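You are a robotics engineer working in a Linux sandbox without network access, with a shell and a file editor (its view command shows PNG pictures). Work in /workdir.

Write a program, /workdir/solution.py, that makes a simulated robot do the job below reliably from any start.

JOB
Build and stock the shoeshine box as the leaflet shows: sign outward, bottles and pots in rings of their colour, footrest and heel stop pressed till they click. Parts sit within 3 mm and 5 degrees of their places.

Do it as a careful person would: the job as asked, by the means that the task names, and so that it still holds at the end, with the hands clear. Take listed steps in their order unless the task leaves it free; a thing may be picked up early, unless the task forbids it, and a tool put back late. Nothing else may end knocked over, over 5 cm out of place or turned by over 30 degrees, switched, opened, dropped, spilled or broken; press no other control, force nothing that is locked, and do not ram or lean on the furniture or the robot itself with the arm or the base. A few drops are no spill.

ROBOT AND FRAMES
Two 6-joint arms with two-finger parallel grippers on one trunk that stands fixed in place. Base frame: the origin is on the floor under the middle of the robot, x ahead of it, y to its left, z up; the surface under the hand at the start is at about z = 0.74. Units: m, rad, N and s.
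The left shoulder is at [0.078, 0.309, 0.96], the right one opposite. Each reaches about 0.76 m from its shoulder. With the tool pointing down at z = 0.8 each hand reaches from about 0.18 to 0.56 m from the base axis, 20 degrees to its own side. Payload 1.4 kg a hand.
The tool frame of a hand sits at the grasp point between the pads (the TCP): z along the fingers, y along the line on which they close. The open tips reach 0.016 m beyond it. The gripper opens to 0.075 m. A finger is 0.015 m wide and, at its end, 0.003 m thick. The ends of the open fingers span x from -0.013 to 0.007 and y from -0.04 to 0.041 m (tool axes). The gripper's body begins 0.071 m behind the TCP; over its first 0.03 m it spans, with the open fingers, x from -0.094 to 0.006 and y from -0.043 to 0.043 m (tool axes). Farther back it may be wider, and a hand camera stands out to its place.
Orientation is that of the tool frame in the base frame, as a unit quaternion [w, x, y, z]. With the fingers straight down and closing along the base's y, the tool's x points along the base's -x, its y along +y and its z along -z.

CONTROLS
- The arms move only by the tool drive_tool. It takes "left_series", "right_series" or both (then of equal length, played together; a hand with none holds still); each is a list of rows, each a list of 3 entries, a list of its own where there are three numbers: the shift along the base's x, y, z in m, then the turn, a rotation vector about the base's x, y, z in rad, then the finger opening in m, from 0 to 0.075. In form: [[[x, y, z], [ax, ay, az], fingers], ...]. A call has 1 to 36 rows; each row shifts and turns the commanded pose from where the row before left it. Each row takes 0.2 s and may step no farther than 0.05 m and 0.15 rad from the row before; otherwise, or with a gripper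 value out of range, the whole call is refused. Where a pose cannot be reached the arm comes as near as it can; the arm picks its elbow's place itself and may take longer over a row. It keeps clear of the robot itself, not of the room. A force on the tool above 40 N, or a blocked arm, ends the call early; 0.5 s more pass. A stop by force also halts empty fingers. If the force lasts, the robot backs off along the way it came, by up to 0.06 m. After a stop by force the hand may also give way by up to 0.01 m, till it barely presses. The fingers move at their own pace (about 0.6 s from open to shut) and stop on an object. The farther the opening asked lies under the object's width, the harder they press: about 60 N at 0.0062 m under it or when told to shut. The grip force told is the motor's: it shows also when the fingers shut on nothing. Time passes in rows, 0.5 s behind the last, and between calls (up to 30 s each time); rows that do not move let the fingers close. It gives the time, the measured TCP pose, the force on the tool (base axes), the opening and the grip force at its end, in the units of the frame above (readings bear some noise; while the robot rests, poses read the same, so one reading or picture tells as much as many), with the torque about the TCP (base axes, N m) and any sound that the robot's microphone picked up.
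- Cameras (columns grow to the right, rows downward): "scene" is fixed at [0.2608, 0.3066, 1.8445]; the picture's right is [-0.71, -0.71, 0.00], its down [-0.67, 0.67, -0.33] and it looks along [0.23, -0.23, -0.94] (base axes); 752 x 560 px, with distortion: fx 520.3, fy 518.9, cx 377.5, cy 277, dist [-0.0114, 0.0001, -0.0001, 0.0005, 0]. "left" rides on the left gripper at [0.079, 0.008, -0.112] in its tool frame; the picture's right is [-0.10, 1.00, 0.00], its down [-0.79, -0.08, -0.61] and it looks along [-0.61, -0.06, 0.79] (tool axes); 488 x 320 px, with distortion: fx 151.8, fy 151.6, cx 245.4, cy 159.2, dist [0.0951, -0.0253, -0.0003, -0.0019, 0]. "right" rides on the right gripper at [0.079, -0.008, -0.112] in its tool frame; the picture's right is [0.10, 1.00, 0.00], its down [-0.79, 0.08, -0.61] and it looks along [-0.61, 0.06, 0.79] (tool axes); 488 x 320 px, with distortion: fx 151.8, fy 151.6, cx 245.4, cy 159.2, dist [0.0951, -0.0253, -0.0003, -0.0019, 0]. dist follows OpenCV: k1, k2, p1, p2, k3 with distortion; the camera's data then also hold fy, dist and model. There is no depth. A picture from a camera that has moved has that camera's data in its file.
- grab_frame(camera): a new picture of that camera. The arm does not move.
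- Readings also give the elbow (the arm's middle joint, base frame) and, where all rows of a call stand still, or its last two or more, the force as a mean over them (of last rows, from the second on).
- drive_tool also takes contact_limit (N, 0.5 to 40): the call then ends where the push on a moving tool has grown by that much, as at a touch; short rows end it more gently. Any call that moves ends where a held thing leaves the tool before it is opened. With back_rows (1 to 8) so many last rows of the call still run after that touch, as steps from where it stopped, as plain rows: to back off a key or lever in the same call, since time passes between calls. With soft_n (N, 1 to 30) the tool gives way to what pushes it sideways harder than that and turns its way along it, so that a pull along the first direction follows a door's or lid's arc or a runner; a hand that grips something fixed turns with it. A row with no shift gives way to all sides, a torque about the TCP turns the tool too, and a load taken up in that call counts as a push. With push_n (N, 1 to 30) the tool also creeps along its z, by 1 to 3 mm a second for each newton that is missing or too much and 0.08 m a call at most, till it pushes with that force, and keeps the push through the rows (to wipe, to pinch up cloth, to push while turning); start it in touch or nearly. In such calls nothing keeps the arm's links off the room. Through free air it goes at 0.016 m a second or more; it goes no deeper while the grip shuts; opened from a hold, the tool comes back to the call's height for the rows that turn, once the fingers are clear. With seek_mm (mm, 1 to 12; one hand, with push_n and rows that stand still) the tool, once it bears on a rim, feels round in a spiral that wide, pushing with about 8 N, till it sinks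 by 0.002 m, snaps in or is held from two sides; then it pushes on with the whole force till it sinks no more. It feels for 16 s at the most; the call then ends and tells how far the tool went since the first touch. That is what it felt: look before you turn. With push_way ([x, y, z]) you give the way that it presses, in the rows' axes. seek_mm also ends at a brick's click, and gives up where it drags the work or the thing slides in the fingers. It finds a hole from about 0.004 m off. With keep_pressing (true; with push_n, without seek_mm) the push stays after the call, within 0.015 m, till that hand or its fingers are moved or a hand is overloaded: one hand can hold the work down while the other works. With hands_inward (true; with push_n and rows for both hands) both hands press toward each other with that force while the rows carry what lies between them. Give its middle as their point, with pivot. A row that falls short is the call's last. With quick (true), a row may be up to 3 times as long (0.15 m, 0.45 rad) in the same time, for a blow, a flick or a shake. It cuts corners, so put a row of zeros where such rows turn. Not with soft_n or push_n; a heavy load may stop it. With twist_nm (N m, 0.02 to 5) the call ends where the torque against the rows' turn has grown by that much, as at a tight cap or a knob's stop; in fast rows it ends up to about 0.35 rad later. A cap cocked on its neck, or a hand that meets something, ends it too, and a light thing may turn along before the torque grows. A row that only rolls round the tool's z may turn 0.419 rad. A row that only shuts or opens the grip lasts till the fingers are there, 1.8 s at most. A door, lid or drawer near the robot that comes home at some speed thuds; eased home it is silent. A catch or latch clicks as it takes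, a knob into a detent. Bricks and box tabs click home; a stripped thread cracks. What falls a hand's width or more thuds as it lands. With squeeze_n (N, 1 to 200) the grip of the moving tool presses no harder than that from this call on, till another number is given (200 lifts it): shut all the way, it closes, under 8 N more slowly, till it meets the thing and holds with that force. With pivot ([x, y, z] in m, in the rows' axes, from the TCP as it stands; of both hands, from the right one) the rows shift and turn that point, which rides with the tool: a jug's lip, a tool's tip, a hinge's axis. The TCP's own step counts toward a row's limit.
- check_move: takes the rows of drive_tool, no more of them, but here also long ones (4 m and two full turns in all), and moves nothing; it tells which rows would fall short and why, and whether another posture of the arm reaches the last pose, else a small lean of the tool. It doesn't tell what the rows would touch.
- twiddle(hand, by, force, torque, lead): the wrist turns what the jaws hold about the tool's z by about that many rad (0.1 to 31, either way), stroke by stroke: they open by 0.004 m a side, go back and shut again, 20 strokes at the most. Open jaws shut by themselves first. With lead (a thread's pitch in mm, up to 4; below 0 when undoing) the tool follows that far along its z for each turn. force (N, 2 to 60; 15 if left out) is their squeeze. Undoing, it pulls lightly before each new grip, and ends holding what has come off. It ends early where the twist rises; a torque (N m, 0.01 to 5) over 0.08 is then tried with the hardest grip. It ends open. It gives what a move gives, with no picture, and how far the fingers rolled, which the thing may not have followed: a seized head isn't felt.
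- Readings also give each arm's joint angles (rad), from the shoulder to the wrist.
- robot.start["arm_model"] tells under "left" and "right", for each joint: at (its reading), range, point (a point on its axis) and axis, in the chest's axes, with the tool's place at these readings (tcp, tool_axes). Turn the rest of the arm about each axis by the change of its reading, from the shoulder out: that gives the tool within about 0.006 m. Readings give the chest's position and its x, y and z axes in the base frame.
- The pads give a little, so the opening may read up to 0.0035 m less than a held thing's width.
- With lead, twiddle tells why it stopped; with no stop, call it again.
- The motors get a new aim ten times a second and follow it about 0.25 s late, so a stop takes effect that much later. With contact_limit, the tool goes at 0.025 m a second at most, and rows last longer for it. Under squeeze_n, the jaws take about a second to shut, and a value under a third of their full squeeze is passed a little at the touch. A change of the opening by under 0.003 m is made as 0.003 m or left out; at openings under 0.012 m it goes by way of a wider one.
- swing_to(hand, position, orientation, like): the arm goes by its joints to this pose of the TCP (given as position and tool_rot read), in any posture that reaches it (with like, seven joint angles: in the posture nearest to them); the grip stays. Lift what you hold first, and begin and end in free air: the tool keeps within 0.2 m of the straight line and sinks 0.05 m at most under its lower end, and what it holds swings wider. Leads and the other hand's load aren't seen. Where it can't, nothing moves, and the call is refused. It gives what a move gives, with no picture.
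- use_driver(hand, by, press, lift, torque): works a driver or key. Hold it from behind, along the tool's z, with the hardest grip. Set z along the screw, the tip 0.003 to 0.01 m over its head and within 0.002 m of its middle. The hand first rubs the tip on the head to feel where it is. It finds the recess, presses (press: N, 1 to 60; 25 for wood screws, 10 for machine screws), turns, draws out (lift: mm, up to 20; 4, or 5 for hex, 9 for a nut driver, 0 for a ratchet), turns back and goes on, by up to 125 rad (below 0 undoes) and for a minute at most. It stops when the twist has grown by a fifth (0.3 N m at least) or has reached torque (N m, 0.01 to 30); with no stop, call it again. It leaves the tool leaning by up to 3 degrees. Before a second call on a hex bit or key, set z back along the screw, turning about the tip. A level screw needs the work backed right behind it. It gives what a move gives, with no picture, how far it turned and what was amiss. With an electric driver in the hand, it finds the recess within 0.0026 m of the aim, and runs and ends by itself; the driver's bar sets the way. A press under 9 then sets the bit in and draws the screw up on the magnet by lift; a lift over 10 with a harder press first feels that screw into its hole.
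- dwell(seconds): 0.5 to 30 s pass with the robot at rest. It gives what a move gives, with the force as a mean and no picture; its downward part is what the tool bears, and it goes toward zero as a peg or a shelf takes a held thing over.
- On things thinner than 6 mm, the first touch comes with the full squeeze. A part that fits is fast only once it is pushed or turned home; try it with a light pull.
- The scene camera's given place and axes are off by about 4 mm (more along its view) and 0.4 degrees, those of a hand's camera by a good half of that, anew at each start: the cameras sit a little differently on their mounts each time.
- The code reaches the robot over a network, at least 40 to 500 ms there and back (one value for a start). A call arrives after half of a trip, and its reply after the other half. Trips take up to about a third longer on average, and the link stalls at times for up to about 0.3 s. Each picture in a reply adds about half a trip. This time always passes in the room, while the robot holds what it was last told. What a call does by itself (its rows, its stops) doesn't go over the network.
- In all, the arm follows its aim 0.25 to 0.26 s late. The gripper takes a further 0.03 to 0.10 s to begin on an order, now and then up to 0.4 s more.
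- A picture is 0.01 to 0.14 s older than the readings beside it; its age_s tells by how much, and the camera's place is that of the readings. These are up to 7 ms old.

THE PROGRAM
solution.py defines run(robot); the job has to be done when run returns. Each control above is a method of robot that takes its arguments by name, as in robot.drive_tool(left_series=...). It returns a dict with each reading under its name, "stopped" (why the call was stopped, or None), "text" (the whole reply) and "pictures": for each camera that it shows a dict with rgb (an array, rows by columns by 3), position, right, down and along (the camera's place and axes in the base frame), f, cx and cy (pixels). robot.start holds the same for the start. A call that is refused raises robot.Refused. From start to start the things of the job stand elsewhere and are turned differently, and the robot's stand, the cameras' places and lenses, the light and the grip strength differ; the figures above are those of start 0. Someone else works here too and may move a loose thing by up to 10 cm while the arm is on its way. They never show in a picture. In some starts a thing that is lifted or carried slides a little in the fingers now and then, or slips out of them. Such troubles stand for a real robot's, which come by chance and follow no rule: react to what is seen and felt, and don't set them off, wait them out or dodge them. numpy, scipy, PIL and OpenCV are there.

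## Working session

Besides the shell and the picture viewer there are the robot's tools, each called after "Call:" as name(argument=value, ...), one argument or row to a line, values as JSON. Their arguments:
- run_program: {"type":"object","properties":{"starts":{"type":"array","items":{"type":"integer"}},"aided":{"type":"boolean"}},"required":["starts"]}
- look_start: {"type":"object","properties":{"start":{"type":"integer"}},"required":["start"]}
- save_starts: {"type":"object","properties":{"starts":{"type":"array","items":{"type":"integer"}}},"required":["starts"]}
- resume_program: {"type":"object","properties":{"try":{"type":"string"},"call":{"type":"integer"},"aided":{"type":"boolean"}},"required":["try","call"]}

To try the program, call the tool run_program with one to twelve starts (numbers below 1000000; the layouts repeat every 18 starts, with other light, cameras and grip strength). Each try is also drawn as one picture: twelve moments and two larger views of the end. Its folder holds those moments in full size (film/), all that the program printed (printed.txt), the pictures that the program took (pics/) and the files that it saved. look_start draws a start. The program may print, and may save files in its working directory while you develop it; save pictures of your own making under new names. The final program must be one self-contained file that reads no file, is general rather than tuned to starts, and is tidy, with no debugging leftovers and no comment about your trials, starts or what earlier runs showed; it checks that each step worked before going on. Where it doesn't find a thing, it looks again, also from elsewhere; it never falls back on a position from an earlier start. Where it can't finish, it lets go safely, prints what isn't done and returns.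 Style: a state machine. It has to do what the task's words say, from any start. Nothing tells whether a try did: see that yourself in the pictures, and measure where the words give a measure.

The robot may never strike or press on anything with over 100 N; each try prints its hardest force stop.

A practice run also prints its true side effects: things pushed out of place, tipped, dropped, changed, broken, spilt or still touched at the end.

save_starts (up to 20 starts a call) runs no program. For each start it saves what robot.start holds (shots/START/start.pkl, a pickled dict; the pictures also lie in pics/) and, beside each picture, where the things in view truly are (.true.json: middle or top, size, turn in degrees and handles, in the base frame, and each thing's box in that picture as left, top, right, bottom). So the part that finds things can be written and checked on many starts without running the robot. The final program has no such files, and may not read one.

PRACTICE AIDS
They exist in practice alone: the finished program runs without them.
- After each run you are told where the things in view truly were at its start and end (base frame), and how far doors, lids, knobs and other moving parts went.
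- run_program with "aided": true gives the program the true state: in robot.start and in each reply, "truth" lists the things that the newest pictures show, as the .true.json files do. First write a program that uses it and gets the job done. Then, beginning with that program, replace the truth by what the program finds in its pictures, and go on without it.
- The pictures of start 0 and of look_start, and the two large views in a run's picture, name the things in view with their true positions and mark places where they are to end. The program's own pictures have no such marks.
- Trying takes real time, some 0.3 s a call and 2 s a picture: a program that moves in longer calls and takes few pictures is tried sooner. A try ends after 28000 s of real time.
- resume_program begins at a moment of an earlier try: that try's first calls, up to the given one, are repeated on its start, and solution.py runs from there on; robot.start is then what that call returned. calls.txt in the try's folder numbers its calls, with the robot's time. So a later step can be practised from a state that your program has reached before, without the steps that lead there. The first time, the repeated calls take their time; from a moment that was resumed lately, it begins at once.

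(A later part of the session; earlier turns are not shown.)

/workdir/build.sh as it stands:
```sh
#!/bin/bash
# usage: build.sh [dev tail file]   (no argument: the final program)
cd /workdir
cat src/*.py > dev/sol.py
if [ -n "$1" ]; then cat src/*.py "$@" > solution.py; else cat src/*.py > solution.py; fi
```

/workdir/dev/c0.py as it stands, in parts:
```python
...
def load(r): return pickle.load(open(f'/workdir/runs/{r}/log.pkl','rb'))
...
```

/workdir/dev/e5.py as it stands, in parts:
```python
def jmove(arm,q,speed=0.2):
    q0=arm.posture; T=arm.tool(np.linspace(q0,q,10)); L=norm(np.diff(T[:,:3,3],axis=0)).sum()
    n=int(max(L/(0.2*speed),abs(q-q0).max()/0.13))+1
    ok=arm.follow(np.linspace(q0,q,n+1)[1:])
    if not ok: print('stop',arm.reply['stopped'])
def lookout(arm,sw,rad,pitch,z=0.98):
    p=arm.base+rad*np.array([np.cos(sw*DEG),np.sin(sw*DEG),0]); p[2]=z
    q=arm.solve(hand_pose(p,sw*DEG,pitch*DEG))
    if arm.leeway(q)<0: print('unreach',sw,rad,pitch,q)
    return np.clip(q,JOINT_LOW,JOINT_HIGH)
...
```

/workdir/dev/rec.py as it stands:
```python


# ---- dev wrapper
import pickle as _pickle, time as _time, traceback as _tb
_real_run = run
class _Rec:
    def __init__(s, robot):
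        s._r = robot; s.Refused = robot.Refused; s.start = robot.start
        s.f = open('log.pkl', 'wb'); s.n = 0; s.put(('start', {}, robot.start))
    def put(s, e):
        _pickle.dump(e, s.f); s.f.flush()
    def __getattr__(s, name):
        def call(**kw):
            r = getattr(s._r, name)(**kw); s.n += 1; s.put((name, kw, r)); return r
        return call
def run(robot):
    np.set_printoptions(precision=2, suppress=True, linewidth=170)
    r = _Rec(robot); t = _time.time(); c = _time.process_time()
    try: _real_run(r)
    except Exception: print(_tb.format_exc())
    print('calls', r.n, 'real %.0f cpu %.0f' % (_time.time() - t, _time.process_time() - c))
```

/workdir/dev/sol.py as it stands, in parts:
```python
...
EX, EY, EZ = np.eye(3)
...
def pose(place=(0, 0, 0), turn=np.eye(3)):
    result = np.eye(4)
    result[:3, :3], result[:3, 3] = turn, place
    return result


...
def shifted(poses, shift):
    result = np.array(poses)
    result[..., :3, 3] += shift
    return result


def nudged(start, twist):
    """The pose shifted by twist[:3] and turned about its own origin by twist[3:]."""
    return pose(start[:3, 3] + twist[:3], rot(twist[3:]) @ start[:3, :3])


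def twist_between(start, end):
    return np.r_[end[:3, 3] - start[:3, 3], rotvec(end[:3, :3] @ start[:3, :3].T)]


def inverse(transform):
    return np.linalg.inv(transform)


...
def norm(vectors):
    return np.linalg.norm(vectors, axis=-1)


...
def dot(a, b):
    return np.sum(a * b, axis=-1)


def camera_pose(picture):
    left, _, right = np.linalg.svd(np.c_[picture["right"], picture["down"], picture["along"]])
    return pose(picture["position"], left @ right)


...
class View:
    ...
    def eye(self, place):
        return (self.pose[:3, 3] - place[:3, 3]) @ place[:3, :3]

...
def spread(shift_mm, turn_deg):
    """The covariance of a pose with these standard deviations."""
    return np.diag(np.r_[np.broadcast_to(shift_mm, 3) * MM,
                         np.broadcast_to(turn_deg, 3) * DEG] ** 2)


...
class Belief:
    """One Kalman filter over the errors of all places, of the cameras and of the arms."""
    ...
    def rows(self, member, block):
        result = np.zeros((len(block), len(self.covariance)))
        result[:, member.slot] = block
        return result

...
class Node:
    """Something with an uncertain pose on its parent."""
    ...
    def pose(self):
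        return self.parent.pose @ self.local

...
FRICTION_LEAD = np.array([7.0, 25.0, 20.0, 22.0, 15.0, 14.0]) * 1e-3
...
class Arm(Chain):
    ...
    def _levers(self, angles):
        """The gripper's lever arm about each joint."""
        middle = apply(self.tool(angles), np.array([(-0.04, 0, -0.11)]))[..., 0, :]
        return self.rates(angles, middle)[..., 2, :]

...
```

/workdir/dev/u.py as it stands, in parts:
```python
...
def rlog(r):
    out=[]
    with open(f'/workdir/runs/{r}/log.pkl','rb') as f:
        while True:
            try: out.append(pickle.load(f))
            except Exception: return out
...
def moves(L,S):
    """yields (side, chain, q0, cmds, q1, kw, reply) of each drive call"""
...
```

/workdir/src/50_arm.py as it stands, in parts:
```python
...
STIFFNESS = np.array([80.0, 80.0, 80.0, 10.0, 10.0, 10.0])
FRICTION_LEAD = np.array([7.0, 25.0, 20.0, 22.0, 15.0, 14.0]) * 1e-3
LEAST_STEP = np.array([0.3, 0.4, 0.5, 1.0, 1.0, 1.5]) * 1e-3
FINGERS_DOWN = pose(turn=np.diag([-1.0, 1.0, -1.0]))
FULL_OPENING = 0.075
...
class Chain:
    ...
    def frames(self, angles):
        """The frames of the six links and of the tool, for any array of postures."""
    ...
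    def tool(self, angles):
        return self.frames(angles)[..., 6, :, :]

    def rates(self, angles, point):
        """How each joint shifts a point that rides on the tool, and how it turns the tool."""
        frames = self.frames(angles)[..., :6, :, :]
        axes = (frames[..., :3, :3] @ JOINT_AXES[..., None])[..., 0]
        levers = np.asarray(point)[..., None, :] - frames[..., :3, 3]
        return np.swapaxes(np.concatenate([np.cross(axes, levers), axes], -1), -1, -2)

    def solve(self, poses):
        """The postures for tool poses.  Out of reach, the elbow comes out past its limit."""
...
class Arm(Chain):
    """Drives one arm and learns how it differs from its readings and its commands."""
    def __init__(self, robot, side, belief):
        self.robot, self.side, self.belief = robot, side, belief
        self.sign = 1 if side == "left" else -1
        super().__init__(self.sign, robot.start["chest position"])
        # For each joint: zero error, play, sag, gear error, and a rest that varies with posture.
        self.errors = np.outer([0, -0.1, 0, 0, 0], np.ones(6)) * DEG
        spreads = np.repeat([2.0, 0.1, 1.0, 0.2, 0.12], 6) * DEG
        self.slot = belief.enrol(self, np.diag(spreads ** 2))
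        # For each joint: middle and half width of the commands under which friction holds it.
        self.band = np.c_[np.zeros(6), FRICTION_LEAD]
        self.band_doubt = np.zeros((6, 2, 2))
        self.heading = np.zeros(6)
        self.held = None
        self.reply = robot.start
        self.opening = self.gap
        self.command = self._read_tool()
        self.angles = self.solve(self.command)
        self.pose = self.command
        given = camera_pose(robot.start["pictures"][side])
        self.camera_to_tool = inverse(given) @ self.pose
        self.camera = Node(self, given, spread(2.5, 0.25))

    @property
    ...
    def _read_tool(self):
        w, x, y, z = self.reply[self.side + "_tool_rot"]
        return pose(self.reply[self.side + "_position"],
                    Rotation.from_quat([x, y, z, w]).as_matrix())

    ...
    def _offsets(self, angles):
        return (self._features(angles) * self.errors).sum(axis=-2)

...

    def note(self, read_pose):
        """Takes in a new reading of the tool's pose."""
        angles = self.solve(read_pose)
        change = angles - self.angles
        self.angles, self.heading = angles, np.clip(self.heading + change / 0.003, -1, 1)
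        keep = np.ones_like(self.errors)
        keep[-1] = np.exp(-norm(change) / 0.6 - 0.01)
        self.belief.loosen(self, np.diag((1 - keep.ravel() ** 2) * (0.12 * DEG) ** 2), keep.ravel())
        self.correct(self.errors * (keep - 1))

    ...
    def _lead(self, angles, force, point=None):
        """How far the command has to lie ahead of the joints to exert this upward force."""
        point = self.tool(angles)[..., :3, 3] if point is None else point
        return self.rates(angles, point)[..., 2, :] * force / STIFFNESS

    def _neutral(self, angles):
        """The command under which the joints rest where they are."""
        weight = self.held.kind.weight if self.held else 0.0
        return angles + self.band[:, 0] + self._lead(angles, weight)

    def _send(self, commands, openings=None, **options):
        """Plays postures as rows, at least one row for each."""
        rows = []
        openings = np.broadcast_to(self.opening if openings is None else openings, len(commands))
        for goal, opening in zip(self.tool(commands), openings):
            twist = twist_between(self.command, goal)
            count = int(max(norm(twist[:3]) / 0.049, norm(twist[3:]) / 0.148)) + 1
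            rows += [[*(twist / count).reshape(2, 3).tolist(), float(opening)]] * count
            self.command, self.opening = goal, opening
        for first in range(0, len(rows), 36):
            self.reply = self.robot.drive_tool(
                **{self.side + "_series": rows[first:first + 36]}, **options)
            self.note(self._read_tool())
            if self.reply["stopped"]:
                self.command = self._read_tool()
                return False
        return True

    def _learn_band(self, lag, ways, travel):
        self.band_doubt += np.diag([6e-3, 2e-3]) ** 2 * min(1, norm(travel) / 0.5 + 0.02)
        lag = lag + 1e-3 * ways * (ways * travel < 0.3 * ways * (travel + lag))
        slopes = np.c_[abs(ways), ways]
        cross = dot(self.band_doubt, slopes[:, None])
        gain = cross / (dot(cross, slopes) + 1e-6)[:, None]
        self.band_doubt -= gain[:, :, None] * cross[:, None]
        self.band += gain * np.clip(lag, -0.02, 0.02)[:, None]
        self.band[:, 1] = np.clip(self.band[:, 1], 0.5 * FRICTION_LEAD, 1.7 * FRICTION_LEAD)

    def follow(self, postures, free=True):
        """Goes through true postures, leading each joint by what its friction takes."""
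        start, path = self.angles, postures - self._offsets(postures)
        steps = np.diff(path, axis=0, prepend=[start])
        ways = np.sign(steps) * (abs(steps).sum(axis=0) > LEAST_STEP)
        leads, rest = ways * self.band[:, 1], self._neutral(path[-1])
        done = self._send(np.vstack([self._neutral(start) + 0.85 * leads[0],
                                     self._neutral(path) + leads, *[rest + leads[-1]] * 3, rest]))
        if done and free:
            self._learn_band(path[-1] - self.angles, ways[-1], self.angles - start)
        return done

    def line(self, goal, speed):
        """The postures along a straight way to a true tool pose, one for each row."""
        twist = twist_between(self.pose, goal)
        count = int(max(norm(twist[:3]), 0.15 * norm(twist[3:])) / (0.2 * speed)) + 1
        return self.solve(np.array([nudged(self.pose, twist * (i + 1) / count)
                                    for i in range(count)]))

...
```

```bash
cd /workdir; python3 - <<'EOF'
p='src/50_arm.py'; s=open(p).read()
s=s.replace('''        given = camera_pose(robot.start["pictures"][side])
        self.camera_to_tool = inverse(given) @ self.pose
        self.camera = Node(self, given, spread(2.5, 0.25))
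''','''        self.camera = Node(self, camera_pose(robot.start["pictures"][side]), spread(2.5, 0.25))
''')
s=s.replace('''    def note(self, read_pose):
        """Takes in a new reading of the tool's pose."""
        angles = self.solve(read_pose)
''','''    def _read_angles(self):
        """The posture that agrees best with the readings of tool, elbow and joints."""
        angles = self.solve(self._read_tool())
        elbow, tip = self.frames(angles)[[2, 6], :3, 3]
        motors = np.delete(self.reply[self.side + "_joint angles"], 2)
        motors = (motors - np.pi / 2 * np.array([0, 0, 1, 1, 1, 0])) * (
            -self.sign, 1, 1, 1, self.sign, self.sign)
        slopes = np.r_[self.rates(angles, tip), self.rates(angles, elbow)[:3] * (1, 1, 0, 0, 0, 0),
                       np.eye(6)]
        misses = np.r_[np.zeros(6), self.reply[self.side + "_elbow"] - elbow, motors - angles]
        weights = np.repeat([8, 1, 4, 1, 1], 3)
        return angles + np.linalg.lstsq(slopes * weights[:, None], misses * weights)[0]

    def note(self, reply):
        """Takes in new readings."""
        self.reply = reply
        angles = self._read_angles()
''')
s=s.replace("np.exp(-norm(change) / 0.6 - 0.01)","np.exp(-norm(change) / 0.6 - 0.03)")
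s=s.replace('''            self.reply = self.robot.drive_tool(
                **{self.side + "_series": rows[first:first + 36]}, **options)
            self.note(self._read_tool())
''','''            series = {self.side + "_series": rows[first:first + 36]}
            self.note(self.robot.drive_tool(**series, **options))
''')
s=s.replace('''        done = self._send(np.vstack([self._neutral(start) + 0.85 * leads[0],
                                     self._neutral(path) + leads, *[rest + leads[-1]] * 3, rest]))
''','''        # The robot ignores small changes of its aim.  Rocking the roll within its friction
        # band moves nothing, but makes the robot work the aim out anew.
        rocking = np.outer([1, 0, 1, 0], np.r_[np.zeros(5), -0.013 * (ways[-1, 5] or 1)])
        commands = np.vstack([self._neutral(start) + 0.8 * leads[0], self._neutral(path) + leads,
                              rest + leads[-1] + rocking, rest])
        done = self._send(commands)
''')
s=s.replace("LEAST_STEP = np.array([0.3, 0.4, 0.5, 1.0, 1.0, 1.5]) * 1e-3","LEAST_STEP = np.array([0.3, 0.4, 0.6, 1.0, 1.0, 2.0]) * 1e-3")
open(p,'w').write(s)
EOF
cat > dev/e6.py <<'EOF'

def run(robot):
    b=Belief(); L=Arm(robot,'left',b); rng=np.random.default_rng(0)
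    def go(g,name,n=3,sp=0.03):
        out=[]
        for i in range(n):
            L.follow(L.line(g,sp)); t=twist_between(g,L.pose); out.append('%.1f/%.0f'%(norm(t[:3])*1e3,norm(t[3:])*1e3))
        print(name,*out,end=' | ')
    for p in [(0,0.3,0,0.88),(-20,0.48,15,0.93),(10,0.5,15,0.85),(10,0.535,15,0.85)]:
        q=lookout(L,*p); jmove(L,q); g=L.tool(q); go(g,'at %.2f'%q[2])
        for k in range(2):
            g=nudged(g,np.r_[rng.normal(size=3)*1.2e-3,rng.normal(size=3)*0.008]); go(g,'small',2)
        for dz in (-0.006,-0.006,0.012):
            g=shifted(g,dz*EZ); go(g,'dz%+.0f'%(dz*1e3),2)
        print(np.round(L.band.T*1e3).astype(int).tolist())
EOF
./build.sh dev/e5.py dev/e6.py dev/rec.py
```

```text
(no output)
```

Call:
run_program(
  starts=[18],
  aided=true,
)

```text
start 18: the program ran to its end; ended at 123 s after 56 calls; force stops 0; side effects: none; picture: runs/009_start18/film.png
truly, at the start (base frame, m): box frame middle [0.447, 0.077, 0.811], turned -91.0 degrees; sign panel middle [0.505, 0.385, 0.765], turned -90.0 degrees; long panel middle [0.585, 0.385, 0.765], turned -90.0 degrees; end panel middle [0.545, 0.46, 0.765], turned -90.0 degrees; end panel middle [0.545, 0.31, 0.765], turned -90.0 degrees; brown dye bottle middle [0.271, -0.144, 0.787], turned 157.0 degrees; black dye bottle middle [0.331, -0.167, 0.787], turned -107.0 degrees; white dye bottle middle [0.302, -0.08, 0.787], turned -134.0 degrees; round dauber middle [0.652, -0.294, 0.788], turned -134.0 degrees; round dauber middle [0.704, -0.097, 0.788], turned -81.0 degrees; black cream pot middle [0.392, -0.232, 0.777], turned -29.0 degrees; red cream pot middle [0.473, -0.27, 0.777], turned 34.0 degrees; brown cream pot middle [0.537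, -0.399, 0.777], turned 5.0 degrees; well deck middle [0.355, 0.385, 0.76], turned -90.0 degrees; buffing brush middle [0.293, -0.266, 0.755], turned -131.0 degrees; pillar middle [0.594, -0.008, 0.775], turned -72.0 degrees
truly, at the end (base frame, m): box frame middle [0.447, 0.077, 0.811], turned -91.0 degrees; sign panel middle [0.505, 0.385, 0.765], turned -90.0 degrees; long panel middle [0.585, 0.385, 0.765], turned -90.0 degrees; end panel middle [0.545, 0.46, 0.765], turned -90.0 degrees; end panel middle [0.545, 0.31, 0.765], turned -90.0 degrees; brown dye bottle middle [0.271, -0.144, 0.787], turned 157.0 degrees; black dye bottle middle [0.331, -0.167, 0.787], turned -107.0 degrees; white dye bottle middle [0.302, -0.08, 0.787], turned -134.0 degrees; round dauber middle [0.652, -0.294, 0.788], turned -134.0 degrees; round dauber middle [0.704, -0.097, 0.788], turned -81.0 degrees; black cream pot middle [0.392, -0.232, 0.777], turned -29.0 degrees; red cream pot middle [0.473, -0.27, 0.777], turned 34.0 degrees; brown cream pot middle [0.537, -0.399, 0.777], turned 5.0 degrees; well deck middle [0.355, 0.385, 0.76], turned -90.0 degrees; buffing brush middle [0.293, -0.266, 0.755], turned -131.0 degrees; pillar middle [0.594, -0.008, 0.775], turned -72.0 degrees
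at 0.26 0.5/4 1.6/6 1.1/6 | small 0.9/6 0.8/6 | small 0.9/4 0.7/2 | dz-6 2.0/5 1.3/3 | dz-6 0.8/3 0.8/3 | dz+12 1.8/2 1.2/5 | [[0, -4, -1, 1, -1, 0], [6, 25, 16, 23, 14, 18]]
at -0.68 1.9/5 1.7/5 1.6/3 | small 2.9/10 1.5/2 | small 5.5/14 3.0/6 | dz-6 0.3/1 0.9/4 | dz-6 2.5/8 2.0/6 | dz+12 2.1/5 1.3/1 | [[-1, -6, 1, -4, 0, -1], [7, 29, 10, 17, 16, 18]]
at -0.57 1.6/4 1.8/5 1.7/5 | small 1.5/5 1.4/4 | small 3.6/8 1.4/4 | dz-6 1.3/2 0.4/2 | dz-6 3.5/6 2.2/3 | dz+12 6.3/7 0.5/2 | [[-1, -6, -6, -1, -1, 2], [5, 33, 15, 21, 16, 18]]
at -1.11 1.6/8 4.3/9 6.2/15 | small 0.8/7 0.3/2 | small 7.3/17 4.8/9 | dz-6 0.6/2 4.0/10 | dz-6 2.2/5 7.7/21 | dz+12 6.8/19 7.5/15 | [[-1, -13, 1, -2, 0, 1], [6, 21, 10, 11, 16, 20]]
calls 56 real 79 cpu 0
```

```bash
cd /workdir/dev; cat > t5.py <<'EOF'
from u import *
from sol import *
import sol as S, itertools
D=[]
for run in ('007_start18','008_start18','009_start18'):
    M=[]
    for h,a,q0,C,q1,kw,rep in moves(rlog(run),S):
        q=a._read_angles(); M.append((C,q,a.rates(C,a.tool(C)[:,:3,3])))
    D.append(M)
pickle.dump(D,open('ik.pkl','wb'))
np.set_printoptions(formatter={'float':lambda x:'%4.0f'%x})
M=D[2]
for i in list(range(15,28))+list(range(43,56)):
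    C,q,J=M[i]; q0=M[i-1][1]
    print(i,'dq',(q-q0)[1:4]*1e3,'pre',(C[1]-q0)[1:4]*1e3,'edge0',(C[-2]-q0)[1:4]*1e3,'edge',(C[-2]-q)[1:4]*1e3,'end',(C[-1]-q)[1:4]*1e3)
EOF
python3 t5.py
```

```text
15 dq [  19   -7    1] pre [  27  -21    2] edge0 [  47  -32    3] edge [  28  -25    2] end [   2   -8    2]
16 dq [  -0   -1    0] pre [ -18   -8    2] edge0 [ -27   -8    2] edge [ -26   -7    1] end [  -0   -7    1]
17 dq [  -0    1   -2] pre [ -21   -8    2] edge0 [ -31   -7    1] edge [ -30   -8    3] end [  -3   -8    3]
18 dq [ -23   48  -27] pre [ -24    6  -17] edge0 [ -59   60  -52] edge [ -36   12  -25] end [  -8   -5   -2]
19 dq [ -15   21  -17] pre [ -29    9  -20] edge0 [ -44   18  -32] edge [ -30   -3  -14] end [  -0  -21   10]
20 dq [   2  -30   17] pre [  21  -29   25] edge0 [  31  -44   38] edge [  28  -15   21] end [  -0    2   -2]
21 dq [   0   12   -5] pre [  22    3  -15] edge0 [  31   19  -24] edge [  31    7  -19] end [   2   -3    1]
22 dq [  -0   36  -31] pre [ -22    4  -15] edge0 [  31   41  -48] edge [  32    5  -17] end [   2   -5    3]
23 dq [   1   -3    9] pre [   3  -14   19] edge0 [   3  -17   24] edge [   2  -14   15] end [   2   -3   -5]
24 dq [  -1   34  -31] pre [ -21    4  -16] edge0 [ -29   33  -48] edge [ -28   -0  -18] end [   2  -10    0]
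25 dq [  -1   -1   -1] pre [ -22  -16  -14] edge0 [ -30  -23  -20] edge [ -28  -21  -19] end [   2  -11   -2]
26 dq [  12  -73   54] pre [  26  -19   13] edge0 [  36  -80   66] edge [  24   -8   13] end [  -6    3   -5]
27 dq [  -2   10   -1] pre [ -27    8   -4] edge0 [ -38   21   -4] edge [ -36   11   -4] end [  -8    1   -4]
43 dq [ -13   31  -34] pre [ -38   18  -31] edge0 [ -48   37  -52] edge [ -35    6  -18] end [  -4   -7    1]
44 dq [  12   -5   12] pre [  15   -9    4] edge0 [  26  -22   19] edge [  14  -17    7] end [ -14   -7   -6]
45 dq [  -4   12   -2] pre [ -32  -14    4] edge0 [ -40  -25   11] edge [ -36  -37   12] end [ -10  -25   -0]
46 dq [ -44   58  -42] pre [ -31   -4  -13] edge0 [ -88   77  -69] edge [ -44   19  -27] end [ -18    4  -13]
47 dq [ -12   27  -19] pre [ -38   13  -23] edge0 [ -53   37  -39] edge [ -41   11  -20] end [ -14   -8   -5]
48 dq [  80 -182  103] pre [   7  -20    6] edge0 [  87 -177  100] edge [   8    6   -3] end [ -19   23  -18]
49 dq [   0   45  -19] pre [ -39   21  -26] edge0 [   8   50  -37] edge [   7    4  -17] end [ -19  -10   -4]
50 dq [ -24   49  -36] pre [ -39    6  -17] edge0 [ -62   50  -53] edge [ -38    1  -18] end [ -12   -9   -7]
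51 dq [   1  -18    5] pre [   5  -15    2] edge0 [  12  -24    6] edge [  11   -6    1] end [ -12    4  -10]
52 dq [ -19   81  -47] pre [ -32    7  -17] edge0 [ -45   62  -54] edge [ -27  -19   -7] end [  -2  -29    4]
53 dq [  14  -51   16] pre [  14  -24   10] edge0 [  28  -51   22] edge [  15    1    6] end [  -8   11   -5]
54 dq [  34 -114   82] pre [  11  -11    6] edge0 [  43  -93   81] edge [   8   21   -0] end [ -14   31  -11]
55 dq [  -6   57  -20] pre [ -30   22  -19] edge0 [ -40   58  -29] edge [ -34    1   -9] end [ -13   -9    2]
```

```bash
cd /workdir/dev; python3 - <<'EOF'
from u import *
np.set_printoptions(formatter={'float':lambda x:'%4.0f'%x})
D=pickle.load(open('ik.pkl','rb')); M=D[1]
for a,b in((1,14),(14,27),(27,38),(38,49),(49,60)):
    E=np.array([(M[i][0][-1]-M[i][1])*1e3 for i in range(a,b)]); print(E.T[[0,1,2,3,5]] if a>20 else E.T[1:4])
EOF
cat e4.py | head -30; sed -n 1,12p ../runs/009_start18/calls.txt | cut -c1-250
```

```text
[[  32   33   31   32   32   33   33   30   30   31   33   29   30]
 [ -28  -30  -25  -28  -28  -30  -31  -26  -27  -29  -32  -26  -28]
 [  28   30   25   26   26   27   26   24   25   27   27   26   27]]
[[  30   30   28   28   27   27   27   28   28   25   24   25   25]
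 [ -26  -24  -23  -22  -20  -20  -21  -21  -21  -15  -13  -13  -12]
 [  25   24   25   23   21   21   21   21   21   21   20   19   17]]
[[   6    6    7    6    7    7    7    7    8    7    8]
 [  -1   -1   -2   -1   -1   -1   -2   -2   -2   -2   -2]
 [   5    5    5    5    5    5    6    6    6    6    6]
 [  -3   -3   -3   -3   -3   -3   -3   -3   -3   -4   -4]
 [  -0   -0    0    0   -0   -0    0   -0   -0    0   -1]]
[[   1    1    1    1    0    0    1    0    0    0    0]
 [ -39  -39  -40  -40  -39  -39  -40  -40  -41  -41  -41]
 [   2    3    2    3    1    2    3    4    4    4    5]
 [  -1   -1   -1   -1    1    0   -0   -1   -1   -1   -1]
 [   1    1    1    2    2    2    1    1    1    2    2]]
[[   1    1    1    0    0   -1   -0   -0    0    0    0]
 [  -1   -1   -1   -1   -1   -1   -1   -1   -1   -1   -1]
 [  -2   -2   -2   -2   -2   -2   -2   -2   -2   -2   -2]
 [   2    2    2    1    1    1    1    1    1    1    1]
 [  13   15   18   18   21   15   19   22   12   15   18]]
def run(robot):
    d=Dev(robot)
    def v(h,p,R,g=None): d.go(h,p,R,g,hold=3); d.pic(h)
    # gripper seen by the other hand
    d.go('right',[0.36,-0.13,1.02],ori(75,50))
    for roll,g in((0,0.075),(-90,0.075),(-45,0.075),(-140,0.075),(45,0.075),(-90,0.02)):
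        d.go('left',[0.38,0.09,0.96],ori(roll,0),g,hold=3); d.pic('right'); d.pic('left')
    d.go('left',[0.42,0.36,0.93],ori(0,20),0.075)
    v('left',[0.52,0.385,0.83],ori(0,30))
    v('left',[0.53,0.42,0.83],ori(-80,40))
    v('left',[0.48,0.22,0.90],ori(-40,10))
    v('left',[0.49,0.225,0.82],ori(-10,10))
    v('left',[0.42,0.235,0.82],ori(10,0))
    v('left',[0.40,0.385,0.80],ori(0,0))
    d.go('left',[0.5,0.3,0.93],ori(0,30))
    v('left',[0.69,0.22,0.88],ori(-10,65))
    v('left',[0.75,0.28,1.0],ori(0,80))
    v('left',[0.75,0.2,1.04],ori(-10,85))
    d.go('left',[0.25,0.55,1.0],ori(50,0))
    v('right',[0.36,0.06,0.93],ori(50,0))
    v('right',[0.34,0.07,0.85],ori(0,0))
    v('right',[0.39,0.07,0.82],ori(10,25))
    d.go('right',[0.39,0.05,0.95],ori(30,10))
    d.go('right',[0.48,-0.16,0.93],ori(30,10))
    v('right',[0.50,-0.15,0.81],ori(30,10))
    v('right',[0.50,-0.11,0.80],ori(90,20))
    d.go('right',[0.52,-0.2,0.9],ori(30,10))
    v('right',[0.59,-0.27,0.85],ori(0,25))
    v('right',[0.64,-0.12,0.86],ori(30,45))
    v('right',[0.38,-0.2,0.9],ori(30,0))
1 3.0 s drive_tool
2 5.1 s drive_tool
3 7.2 s drive_tool
4 9.2 s drive_tool
5 11.3 s drive_tool
6 13.3 s drive_tool
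7 15.4 s drive_tool
8 17.5 s drive_tool
9 19.7 s drive_tool
10 21.8 s drive_tool
11 23.9 s drive_tool
12 26.0 s drive_tool
```

```bash
cd /workdir; cat > dev/e6.py <<'EOF'

def run(robot):
    b=Belief(); L=Arm(robot,'left',b)
    q=lookout(L,10,0.525,15,0.85); jmove(L,q); print(q)
    d=np.array([0,60,-80,55,0,0])*1e-3; w=np.array([0,0,0,0,0,7e-3]); h=np.array([0,28,-16,22,0,0])*1e-3
    def S(name,rows,ref):
        L._send(np.array(rows)); print(name,'%d,%d,%d'%tuple(np.round((ref-L.angles)[1:4]*1e3)),end=' | ')
    for rep in range(2):
      for s in (1,-1):
        c=q+s*d; S('fast',[c]*5,c); S('wait',[c]*5,c); S('wig2',[c+w,c-w]*2+[c],c); S('wig10',[c+w,c-w]*10+[c],c); S('wig10',[c+w,c-w]*10+[c],c); S('relax',[c-s*h],c);  S('wig',[c-s*h+w,c-s*h-w]*3+[c-s*h],c); S('edge',[c]*4,c); print()
    for s in (1,-1,1,-1):
        c=q+s*d; S('slow',list(np.linspace(q-s*d,c,15))+[c]*4,c)
    print()
    for s in (1,-1,1,-1):
        c=q+s*d; S('fast',[c]*5,c)
    print()
    for s in (1,-1,1,-1):
        c=q+s*d; S('fastwig',[c]+[c+w,c-w]*2+[c],c)
    print()
    for s in (1,-1,1,-1):
        c=q+s*d; S('fastrelax',[c]*5+[c-s*h],c)
    print()
    print(robot.check_move(left_series=[[[0.002,0,0],[0,0,0],0.075]]*12)['text'][-600:])
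EOF
./build.sh dev/e5.py dev/e6.py dev/rec.py
```

```text
(no output)
```

Call:
run_program(
  starts=[18],
  aided=true,
)

```text
start 18: the program ran to its end; ended at 120 s after 50 calls; force stops 0; side effects: none; picture: runs/010_start18/film.png
truly, at the start (base frame, m): box frame middle [0.447, 0.077, 0.811], turned -91.0 degrees; sign panel middle [0.505, 0.385, 0.765], turned -90.0 degrees; long panel middle [0.585, 0.385, 0.765], turned -90.0 degrees; end panel middle [0.545, 0.46, 0.765], turned -90.0 degrees; end panel middle [0.545, 0.31, 0.765], turned -90.0 degrees; brown dye bottle middle [0.271, -0.144, 0.787], turned 157.0 degrees; black dye bottle middle [0.331, -0.167, 0.787], turned -107.0 degrees; white dye bottle middle [0.302, -0.08, 0.787], turned -134.0 degrees; round dauber middle [0.652, -0.294, 0.788], turned -134.0 degrees; round dauber middle [0.704, -0.097, 0.788], turned -81.0 degrees; black cream pot middle [0.392, -0.232, 0.777], turned -29.0 degrees; red cream pot middle [0.473, -0.27, 0.777], turned 34.0 degrees; brown cream pot middle [0.537, -0.399, 0.777], turned 5.0 degrees; well deck middle [0.355, 0.385, 0.76], turned -90.0 degrees; buffing brush middle [0.293, -0.266, 0.755], turned -131.0 degrees; pillar middle [0.594, -0.008, 0.775], turned -72.0 degrees
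truly, at the end (base frame, m): box frame middle [0.447, 0.077, 0.811], turned -91.0 degrees; sign panel middle [0.505, 0.385, 0.765], turned -90.0 degrees; long panel middle [0.585, 0.385, 0.765], turned -90.0 degrees; end panel middle [0.545, 0.46, 0.765], turned -90.0 degrees; end panel middle [0.545, 0.31, 0.765], turned -90.0 degrees; brown dye bottle middle [0.271, -0.144, 0.787], turned 157.0 degrees; black dye bottle middle [0.331, -0.167, 0.787], turned -107.0 degrees; white dye bottle middle [0.302, -0.08, 0.787], turned -134.0 degrees; round dauber middle [0.652, -0.294, 0.788], turned -134.0 degrees; round dauber middle [0.704, -0.097, 0.788], turned -81.0 degrees; black cream pot middle [0.392, -0.232, 0.777], turned -29.0 degrees; red cream pot middle [0.473, -0.27, 0.777], turned 34.0 degrees; brown cream pot middle [0.537, -0.399, 0.777], turned 5.0 degrees; well deck middle [0.355, 0.385, 0.76], turned -90.0 degrees; buffing brush middle [0.293, -0.266, 0.755], turned -131.0 degrees; pillar middle [0.594, -0.008, 0.775], turned -72.0 degrees
[ 0.17  1.08 -0.88 -0.46 -0.   -0.  ]
fast 27,-13,20 | wait 27,-13,20 | wig2 25,-11,16 | wig10 25,-11,16 | wig10 24,-12,16 | relax 24,-11,16 | wig 24,-25,16 | edge 23,-18,16 | 
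fast -45,23,-26 | wait -45,23,-26 | wig2 -44,22,-26 | wig10 -43,21,-25 | wig10 -42,21,-25 | relax -42,20,-25 | wig -42,20,-25 | edge -41,20,-25 | 
fast 23,-16,20 | wait 23,-15,19 | wig2 22,-9,16 | wig10 21,-4,14 | wig10 20,-2,14 | relax 17,7,10 | wig 18,6,11 | edge 8,22,-2 | 
fast -46,36,-34 | wait -45,35,-34 | wig2 -45,34,-33 | wig10 -44,33,-33 | wig10 -42,31,-29 | relax -43,30,-29 | wig -44,32,-30 | edge -42,26,-26 | 
slow 17,2,18 | slow -59,47,-40 | slow 23,-9,25 | slow -56,33,-36 | 
fast 28,-9,26 | fast -40,13,-22 | fast 32,-24,30 | fast -34,2,-17 | 
fastwig 17,5,11 | fastwig -53,44,-37 | fastwig 18,3,17 | fastwig -48,27,-23 | 
fastrelax 15,7,15 | fastrelax -49,27,-26 | fastrelax 18,8,15 | fastrelax -59,48,-39 | 
left hand would fall short: row 10 (row 10: the arm can't take that pose from this posture; short by 0.004 m and 0.0 rad; no clear posture reaches the last pose from here; it does with the tool turned by [0.209, -0.157, 0.052] rad about the base axes)
calls 50 real 76 cpu 0
```

```bash
cd /workdir; cat > dev/e6.py <<'EOF'

def run(robot):
    b=Belief(); L=Arm(robot,'left',b)
    q=lookout(L,0,0.52,15,0.86); jmove(L,q); print(q)
    q=L.angles.copy(); E=np.eye(6)*1e-3
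    def series(name,seqs):
        out=[]
        for rows in seqs:
            L._send(np.array([q+r for r in rows]+[q+rows[-1]]*6)); f=L.reply['left_mean force']; out.append('%.1f/%.0f'%(f[0],(L.angles-q)[2]*1e3))
        print(name,*out)
    z=0*E[0]; u=np.array([0,-.5,1,-.5,0,0])*1e-3
    series('still',[[z]]*3)
    series('roll7',[[7*E[5],-7*E[5],z]]*8)
    series('swing',[[3*E[0],-3*E[0],z]]*8)
    series('j2',[[12*E[1],-12*E[1],z]]*8)
    series('j2 sep',[[12*E[1]],[-12*E[1]]]*4+[[z]])
    series('weak',[[k*u] for k in (2,4,6,8,10,8,6,4,2,0,-2,-4,-6,-8,-10,0)])
    series('weak10',[[10*u],[-10*u]]*4+[[z]])
    T=L.tool(q); x,y,zz,w=Rotation.from_matrix(T[:3,:3]).as_quat()
    for i in range(4):
        t=L.reply['time_s']; L.note(robot.swing_to(hand='left',position=list(T[:3,3]+(0,0,0.003*(i%2))),orientation=[w,x,y,zz])); r=robot.dwell(seconds=1)
        print('swing_to',round(L.reply['time_s']-t,1),r.get('left_mean force'),(L.angles-q)*1e3)
EOF
./build.sh dev/e5.py dev/e6.py dev/rec.py
```

```text
(no output)
```

Call:
run_program(
  starts=[18],
  aided=true,
)

```text
start 18: the program ran to its end; ended at 149 s after 70 calls; force stops 0; side effects: none; picture: runs/011_start18/film.png
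truly, at the start (base frame, m): box frame middle [0.447, 0.077, 0.811], turned -91.0 degrees; sign panel middle [0.505, 0.385, 0.765], turned -90.0 degrees; long panel middle [0.585, 0.385, 0.765], turned -90.0 degrees; end panel middle [0.545, 0.46, 0.765], turned -90.0 degrees; end panel middle [0.545, 0.31, 0.765], turned -90.0 degrees; brown dye bottle middle [0.271, -0.144, 0.787], turned 157.0 degrees; black dye bottle middle [0.331, -0.167, 0.787], turned -107.0 degrees; white dye bottle middle [0.302, -0.08, 0.787], turned -134.0 degrees; round dauber middle [0.652, -0.294, 0.788], turned -134.0 degrees; round dauber middle [0.704, -0.097, 0.788], turned -81.0 degrees; black cream pot middle [0.392, -0.232, 0.777], turned -29.0 degrees; red cream pot middle [0.473, -0.27, 0.777], turned 34.0 degrees; brown cream pot middle [0.537, -0.399, 0.777], turned 5.0 degrees; well deck middle [0.355, 0.385, 0.76], turned -90.0 degrees; buffing brush middle [0.293, -0.266, 0.755], turned -131.0 degrees; pillar middle [0.594, -0.008, 0.775], turned -72.0 degrees
truly, at the end (base frame, m): box frame middle [0.447, 0.077, 0.811], turned -91.0 degrees; sign panel middle [0.505, 0.385, 0.765], turned -90.0 degrees; long panel middle [0.585, 0.385, 0.765], turned -90.0 degrees; end panel middle [0.545, 0.46, 0.765], turned -90.0 degrees; end panel middle [0.545, 0.31, 0.765], turned -90.0 degrees; brown dye bottle middle [0.271, -0.144, 0.787], turned 157.0 degrees; black dye bottle middle [0.331, -0.167, 0.787], turned -107.0 degrees; white dye bottle middle [0.302, -0.08, 0.787], turned -134.0 degrees; round dauber middle [0.652, -0.294, 0.788], turned -134.0 degrees; round dauber middle [0.704, -0.097, 0.788], turned -81.0 degrees; black cream pot middle [0.392, -0.232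, 0.777], turned -29.0 degrees; red cream pot middle [0.473, -0.27, 0.777], turned 34.0 degrees; brown cream pot middle [0.537, -0.399, 0.777], turned 5.0 degrees; well deck middle [0.355, 0.385, 0.76], turned -90.0 degrees; buffing brush middle [0.293, -0.266, 0.755], turned -131.0 degrees; pillar middle [0.594, -0.008, 0.775], turned -72.0 degrees
[ 0.    1.04 -0.85 -0.46 -0.    0.  ]
still 0.3/-0 0.2/-0 -0.1/-0
roll7 0.2/0 -0.1/0 0.1/0 0.2/0 0.3/0 0.1/0 0.2/0 0.3/0
swing -1.7/0 -0.4/0 -0.6/0 -0.6/-0 0.6/-0 -0.5/-0 -0.3/-0 -0.5/-0
j2 -1.0/-0 0.3/-1 1.4/-1 0.3/2 -3.7/2 -3.4/4 -3.1/4 -5.0/3
j2 sep -3.2/2 -3.2/-3 3.4/-1 -1.1/-1 -0.3/-1 -1.1/-1 3.3/-1 -1.3/-1 2.2/-1
weak 4.5/-1 4.6/-0 4.4/-0 3.9/0 3.5/1 3.6/2 3.1/2 3.5/3 3.3/4 3.0/4 3.2/4 2.9/5 -0.3/5 0.1/5 0.2/5 1.0/5
weak10 1.2/5 1.2/5 1.1/5 1.0/5 3.8/6 0.8/6 0.7/6 0.8/6 0.7/7
swing_to 0.8 [-1.1, -0.05, -0.26] [-0.12 -2.02  6.63 -1.15  1.   -0.07]
swing_to 2.5 [-4.46, 0.1, -1.44] [-0.42 -2.05  5.96 -0.6   0.92  0.1 ]
swing_to 2.5 [-0.24, 0.2, -0.03] [ 0.03 -2.05  5.62 -0.92  1.04 -0.16]
swing_to 2.5 [-2.68, 0.08, -0.87] [-0.42 -2.11  5.41 -0.99  0.92  0.11]
calls 70 real 89 cpu 0
```

```bash
cd /workdir; cat > dev/e6.py <<'EOF'

def run(robot):
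    b=Belief(); L=Arm(robot,'left',b)
    q=lookout(L,-30,0.42,10,0.96); jmove(L,q)
    c=L.angles.copy(); E=np.eye(6)*1e-3; c+=20*E[0]; L._send(np.array([c]*3))
    def series(name,seqs):
        nonlocal c
        out=[]
        for rows in seqs:
            L._send(np.array([c+r for r in rows]+[c+rows[-1]]*2)); c=c+rows[-1]; out.append('%.1f'%((c-L.angles)[0]*420))
        print(name,*out)
    w=12*E[1]; z=0*w
    series('a 2.5mm',[[6*E[0]]]*12)
    series('b wig',[[w,-w,z,6*E[0]]]*12)
    series('c wig5',[[w,-w]*5+[z,10*E[0]]]*12)
    series('a 2.5mm',[[6*E[0]]]*6)
    series('d 12mm',[[30*E[0]]]*12)
    series('e 12mm/6',[[5*k*E[0] for k in range(1,7)]]*12)
    series('f 40/2.5',[[-100*E[0]],[-6*E[0]]]*10)
EOF
./build.sh dev/e5.py dev/e6.py dev/rec.py
```

```text
(no output)
```

Call:
run_program(
  starts=[18],
  aided=true,
)

```text
start 18: the program ran to its end; ended at 158 s after 88 calls; force stops 0; side effects: none; picture: runs/012_start18/film.png
truly, at the start (base frame, m): box frame middle [0.447, 0.077, 0.811], turned -91.0 degrees; sign panel middle [0.505, 0.385, 0.765], turned -90.0 degrees; long panel middle [0.585, 0.385, 0.765], turned -90.0 degrees; end panel middle [0.545, 0.46, 0.765], turned -90.0 degrees; end panel middle [0.545, 0.31, 0.765], turned -90.0 degrees; brown dye bottle middle [0.271, -0.144, 0.787], turned 157.0 degrees; black dye bottle middle [0.331, -0.167, 0.787], turned -107.0 degrees; white dye bottle middle [0.302, -0.08, 0.787], turned -134.0 degrees; round dauber middle [0.652, -0.294, 0.788], turned -134.0 degrees; round dauber middle [0.704, -0.097, 0.788], turned -81.0 degrees; black cream pot middle [0.392, -0.232, 0.777], turned -29.0 degrees; red cream pot middle [0.473, -0.27, 0.777], turned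 34.0 degrees; brown cream pot middle [0.537, -0.399, 0.777], turned 5.0 degrees; well deck middle [0.355, 0.385, 0.76], turned -90.0 degrees; buffing brush middle [0.293, -0.266, 0.755], turned -131.0 degrees; pillar middle [0.594, -0.008, 0.775], turned -72.0 degrees
truly, at the end (base frame, m): box frame middle [0.447, 0.077, 0.811], turned -91.0 degrees; sign panel middle [0.505, 0.385, 0.765], turned -90.0 degrees; long panel middle [0.585, 0.385, 0.765], turned -90.0 degrees; end panel middle [0.545, 0.46, 0.765], turned -90.0 degrees; end panel middle [0.545, 0.31, 0.765], turned -90.0 degrees; brown dye bottle middle [0.271, -0.144, 0.787], turned 157.0 degrees; black dye bottle middle [0.331, -0.167, 0.787], turned -107.0 degrees; white dye bottle middle [0.302, -0.08, 0.787], turned -134.0 degrees; round dauber middle [0.652, -0.294, 0.788], turned -134.0 degrees; round dauber middle [0.704, -0.097, 0.788], turned -81.0 degrees; black cream pot middle [0.392, -0.232, 0.777], turned -29.0 degrees; red cream pot middle [0.473, -0.27, 0.777], turned 34.0 degrees; brown cream pot middle [0.537, -0.399, 0.777], turned 5.0 degrees; well deck middle [0.355, 0.385, 0.76], turned -90.0 degrees; buffing brush middle [0.293, -0.266, 0.755], turned -131.0 degrees; pillar middle [0.594, -0.008, 0.775], turned -72.0 degrees
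a 2.5mm 2.6 2.9 3.5 3.1 3.4 3.7 3.8 3.7 3.5 2.8 3.3 3.3
b wig 2.9 3.2 2.9 3.4 2.9 3.9 2.5 3.8 3.2 4.1 3.2 4.1
c wig5 3.5 3.6 1.5 1.5 2.4 2.3 2.1 1.7 2.2 2.7 2.7 2.5
a 2.5mm 2.4 2.0 1.6 2.1 1.8 1.9
d 12mm 0.7 1.2 1.3 1.3 1.4 1.6 1.9 2.0 1.5 1.2 1.5 1.2
e 12mm/6 2.1 2.8 2.5 3.7 3.6 3.8 3.0 3.0 2.9 3.4 3.9 3.5
f 40/2.5 1.1 -0.3 1.3 -0.3 0.1 -0.9 0.6 -1.0 1.6 -0.3 2.3 0.8 0.9 -0.8 0.5 -0.9 1.7 0.2 1.8 0.2
calls 88 real 93 cpu 0
```

```bash
cd /workdir/dev; cat > t6.py <<'EOF'
from u import *
from sol import *
import sol as S
from scipy.optimize import minimize
D=[]
for run in sys.argv[1:]:
  for side in ('left','right'):
    M=[];q0=None;t0=0
    for h,a,_,C,q1,kw,rep in moves(rlog(run),S):
        if h!=side: continue
        q=a._read_angles()
        if q0 is None: q0=C[0]
        dq=q-q0; ways=np.sign(dq)*(abs(dq)>np.array([1.5,2.5,4,4,3,3])*1e-3)
        peak=np.where(ways>0,C[1:].max(0),C[1:].min(0))
        T=a.tool(C); path=norm(np.diff(T[:,:3,3],axis=0)).sum()
        M.append((ways,peak-q,np.linalg.inv(a.rates(C[-2],T[-2,:3,3])),a._levers(q),norm(dq),path,rep['time_s']-t0)); q0=q; t0=rep['time_s']
    if M: D.append(M[:68])
names='walk_p walk_r white_p white_r cen half jn walk_path decay'.split()
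def nll(lp,show=False):
    wp,wr_,np_,nr,cs,hs,jn,wpath,dec=np.exp(lp); tot=0
    for M in D:
        x=np.r_[np.zeros(12),FRICTION_LEAD,np.zeros(12)]; P=np.diag(np.r_[[5e-4]*3,[2e-3]*3,[3e-3]*6,[8e-3]*6,[0.02]*12]**2); tr=[]
        for ways,y,Ji,lev,trav,path,dt in M:
            F=np.r_[[np.exp(-dec)]*6,np.ones(24)]; x=F*x; P=P*np.outer(F,F)
            P=P+np.diag(np.r_[[wp**2+wpath**2*min(path,0.05)/0.05]*3,[wr_**2]*3,[cs**2*min(1,trav)]*6,[hs**2*min(1,trav)]*6,np.zeros(12)])*1e-6
            m=ways!=0
            if m.any():
                H=np.c_[Ji,np.eye(6),np.diag(ways),np.diag(lev),np.diag(ways*abs(lev))][m]; R=(Ji@np.diag([np_**2]*3+[nr**2]*3)@Ji.T+np.eye(6)*jn**2)[m][:,m]*1e-6
                Sx=H@P@H.T+R; r=y[m]-H@x; K=P@H.T@np.linalg.inv(Sx); tot+=r@np.linalg.solve(Sx,r)+np.linalg.slogdet(Sx*1e6)[1]; x=x+K@r; P=P-K@H@P
            tr.append(x[:6]*1e3)
        if show: print(np.round(x.reshape(5,6)*1e3).astype(int).tolist(), 'range',np.ptp(tr,axis=0))
    return tot/2
r=minimize(nll,np.log([.3,1,.4,1.5,3,1,1,.3,0.02]),method='L-BFGS-B',bounds=[(-5,3)]*9); print(r.fun,dict(zip(names,np.exp(r.x).round(2).tolist()))); nll(r.x,True)
EOF
python3 t6.py 007_start18 008_start18 009_start18 010_start18 012_start18; python3 t6.py 007_start18;  python3 t6.py 009_start18;  python3 t6.py 008_start18
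```

```text
963.5247789904004 {'walk_p': 0.37, 'walk_r': 0.02, 'white_p': 0.01, 'white_r': 1.67, 'cen': 1.29, 'half': 1.81, 'jn': 2.36, 'walk_path': 0.01, 'decay': 0.34}
[[0, 0, 0, 0, 0, 0], [0, 0, -1, 0, 0, -1], [6, 15, 19, 21, 15, 14], [0, 14, 3, -2, 0, 0], [0, 33, -6, 1, 0, 0]] range [1.47 0.43 0.9  0.12 0.14 0.11]
[[0, 0, 0, 0, 0, 0], [2, 0, 0, -1, 0, -1], [2, 26, 21, 24, 13, 15], [0, -2, 1, 1, 0, 0], [0, 2, 1, 0, 0, 0]] range [0.82 0.18 0.24 0.02 0.27 0.07]
[[0, 0, 0, 0, 0, 0], [-2, -2, -3, -2, -1, 1], [6, 20, 17, 17, 15, 19], [0, 11, 9, 2, 0, 0], [0, 22, -13, -2, 0, 0]] range [1.19 0.5  1.12 0.23 0.11 0.17]
[[-1, 0, 0, 0, 0, 0], [-1, -1, 4, -2, 0, -1], [1, 30, 17, 24, 13, 20], [0, 19, -17, 4, 0, 0], [0, 11, -3, 0, 0, 0]] range [1.8  0.32 0.87 0.05 0.45 0.2 ]
[[0, 0, 0, 0, 0, 0], [0, 0, -2, 0, 0, -1], [7, 24, 16, 21, 15, 21], [0, 3, 16, 0, 0, 0], [0, -3, -7, 0, 0, 0]] range [0.21 0.81 0.14 0.02 0.08 0.19]
272.5485748117316 {'walk_p': 0.01, 'walk_r': 0.01, 'white_p': 0.29, 'white_r': 1.7, 'cen': 0.01, 'half': 0.01, 'jn': 3.52, 'walk_path': 0.1, 'decay': 0.02}
[[0, 0, 0, -1, 0, 0], [0, -1, 0, 1, 1, 0], [5, 15, 16, 21, 17, 14], [0, 13, 6, 0, 0, 0], [0, 36, -1, 0, 0, 0]] range [0.71 0.39 0.29 1.02 0.49 0.71]
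319.67052587829573 {'walk_p': 0.01, 'walk_r': 0.01, 'white_p': 0.48, 'white_r': 0.01, 'cen': 1.94, 'half': 1.77, 'jn': 2.35, 'walk_path': 0.01, 'decay': 0.95}
[[0, 0, 0, 0, 0, 0], [-2, -3, -3, -1, -1, 2], [6, 20, 17, 17, 15, 19], [0, 9, 9, -1, 0, 0], [0, 24, -12, -3, 0, 0]] range [0.   0.01 0.01 0.05 0.04 0.05]
52.205128046872325 {'walk_p': 0.01, 'walk_r': 0.01, 'white_p': 0.01, 'white_r': 1.23, 'cen': 0.01, 'half': 0.01, 'jn': 0.73, 'walk_path': 0.42, 'decay': 0.01}
[[-1, 1, 0, 0, 0, 0], [1, 0, 0, 0, 0, 0], [2, 25, 21, 23, 13, 15], [0, -3, 2, 0, 0, 0], [0, 3, 2, 1, 0, 0]] range [1.25 0.78 0.42 0.23 0.72 0.1 ]
```

```bash
cd /workdir; python3 - <<'EOF'
p='src/50_arm.py'; s=open(p).read()
s=s.replace("FRICTION_LEAD = np.array([7.0, 25.0, 20.0, 22.0, 15.0, 14.0]) * 1e-3\nLEAST_STEP = np.array([0.3, 0.4, 0.6, 1.0, 1.0, 2.0]) * 1e-3\n",
"FRICTION_LEAD = np.array([6.5, 15.0, 18.0, 22.0, 15.0, 15.0]) * 1e-3\nSHOULDER = np.eye(6)[1]\n")
s=s.replace("self.band_doubt = np.zeros((6, 2, 2))","self.band_doubt = np.eye(2) * (0.25 * FRICTION_LEAD[:, None, None]) ** 2")
s=s.replace("return angles + self.band[:, 0] + self._lead(angles, weight)","return angles + self.band[:, 0] + self._lead(angles, weight + SHOULDER)")
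a=s.index("    def _learn_band(");b=s.index("    def line(")
s=s[:a]+'''    def _jitter(self):
        """The covariance of where the joints stop, around where they were sent."""
        inverse_rates = np.linalg.pinv(self.rates(self.angles, self.pose[:3, 3]), 1e-3)
        return (inverse_rates @ spread(0.45, 0.08) @ inverse_rates.T
                + np.diag(0.12 * FRICTION_LEAD) ** 2)

    def _learn_band(self, lag, ways, travel):
        self.band_doubt += np.diag([1.5e-3, 0.7e-3]) ** 2 * min(1, norm(travel) + 0.25)
        jitter = np.diag(self._jitter())
        lag = lag + 0.7 * np.sqrt(jitter) * ways * (ways * travel < 0.3 * ways * (travel + lag))
        slopes = np.c_[abs(ways), ways]
        cross = dot(self.band_doubt, slopes[:, None])
        gain = cross / (dot(cross, slopes) + jitter)[:, None]
        self.band_doubt -= gain[:, :, None] * cross[:, None]
        self.band += gain * np.clip(lag, -0.015, 0.015)[:, None]
        self.band[:, 1] = np.clip(self.band[:, 1], 0.4 * FRICTION_LEAD, 2 * FRICTION_LEAD)

    def _drive(self, path, free):
        """Goes through these readings, leading each joint by what its friction takes."""
        start = self.angles
        steps = np.diff(path, axis=0, prepend=[start])
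        ways = np.sign(steps) * (abs(steps) > 1e-4)
        leads = ways * (self.band[:, 1] + 0.033 * SHOULDER * abs(self._levers(path)))
        rest = self._neutral(path[-1])
        done = self._send(np.vstack([self._neutral(start) + 0.7 * leads[0],
                                     self._neutral(path) + leads, *[rest + leads[-1]] * 3, rest]))
        if done and free:
            self._learn_band(path[-1] - self.angles, ways[-1], self.angles - start)
        return done

    def follow(self, postures, free=True):
        return self._drive(postures - self._offsets(postures), free)

    def adjust(self, goal, point, weights, free=True):
        """Takes a small step toward a true pose, with only those joints that are worth it."""
        rates = weights @ self.rates(self.posture, point)
        error, jitter = rates @ (self.solve(goal) - self.posture), self._jitter()
        options = []
        for used in itertools.product((0, 1), repeat=6):
            part = rates * used
            step = np.linalg.lstsq(part, error)[0]
            cost = norm(error - part @ step) ** 2 + np.trace(part @ jitter @ part.T)
            options.append((cost + 0.05 * sum(used), step))
        step = min(options[1:], key=lambda option: option[0])[1]
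        rows = int(abs(step).max() / 0.012) + 1
        return self._drive(np.linspace(self.angles, self.angles + step, rows + 1)[1:], free)

'''+s[b:]
open(p,'w').write(s)
EOF
cat > dev/e6.py <<'EOF'

def run(robot):
    b=Belief(); L=Arm(robot,'left',b); rng=np.random.default_rng(0)
    W=np.diag(1/np.array([.5e-3,.5e-3,2e-3,.012,.012,.005]))
    def go(g,name):
        out=[]
        for i in range(6):
            t=twist_between(g,L.pose); out.append('%.1f'%(norm(t[:2])*1e3))
            if abs(W@t).max()<1 or i==5: break
            L.adjust(g,L.pose[:3,3],W)
        print(name,*out,'(%.1f,%.0f)'%(t[2]*1e3,norm(t[3:])*1e3),end=' | ')
    for p in [(0,0.3,0,0.88),(-20,0.48,15,0.93),(10,0.5,15,0.85),(10,0.53,15,0.85),(0,0.62,45,0.95)]:
        q=lookout(L,*p); jmove(L,q); g=L.tool(q); go(g,'at %.2f:'%q[2])
        for k in range(2):
            g=nudged(g,np.r_[rng.normal(size=3)*1.5e-3,rng.normal(size=3)*0.008]); go(g,'')
        g=L.tool(L.posture+0.012*SHOULDER); L._drive((L.angles+0.012*SHOULDER)[None],True); print('land',twist_between(g,L.pose)[:3]*1e3)
    print(np.round(L.band.T*1e3).astype(int).tolist())
EOF
./build.sh dev/e5.py dev/e6.py dev/rec.py
```

```text
(no output)
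```

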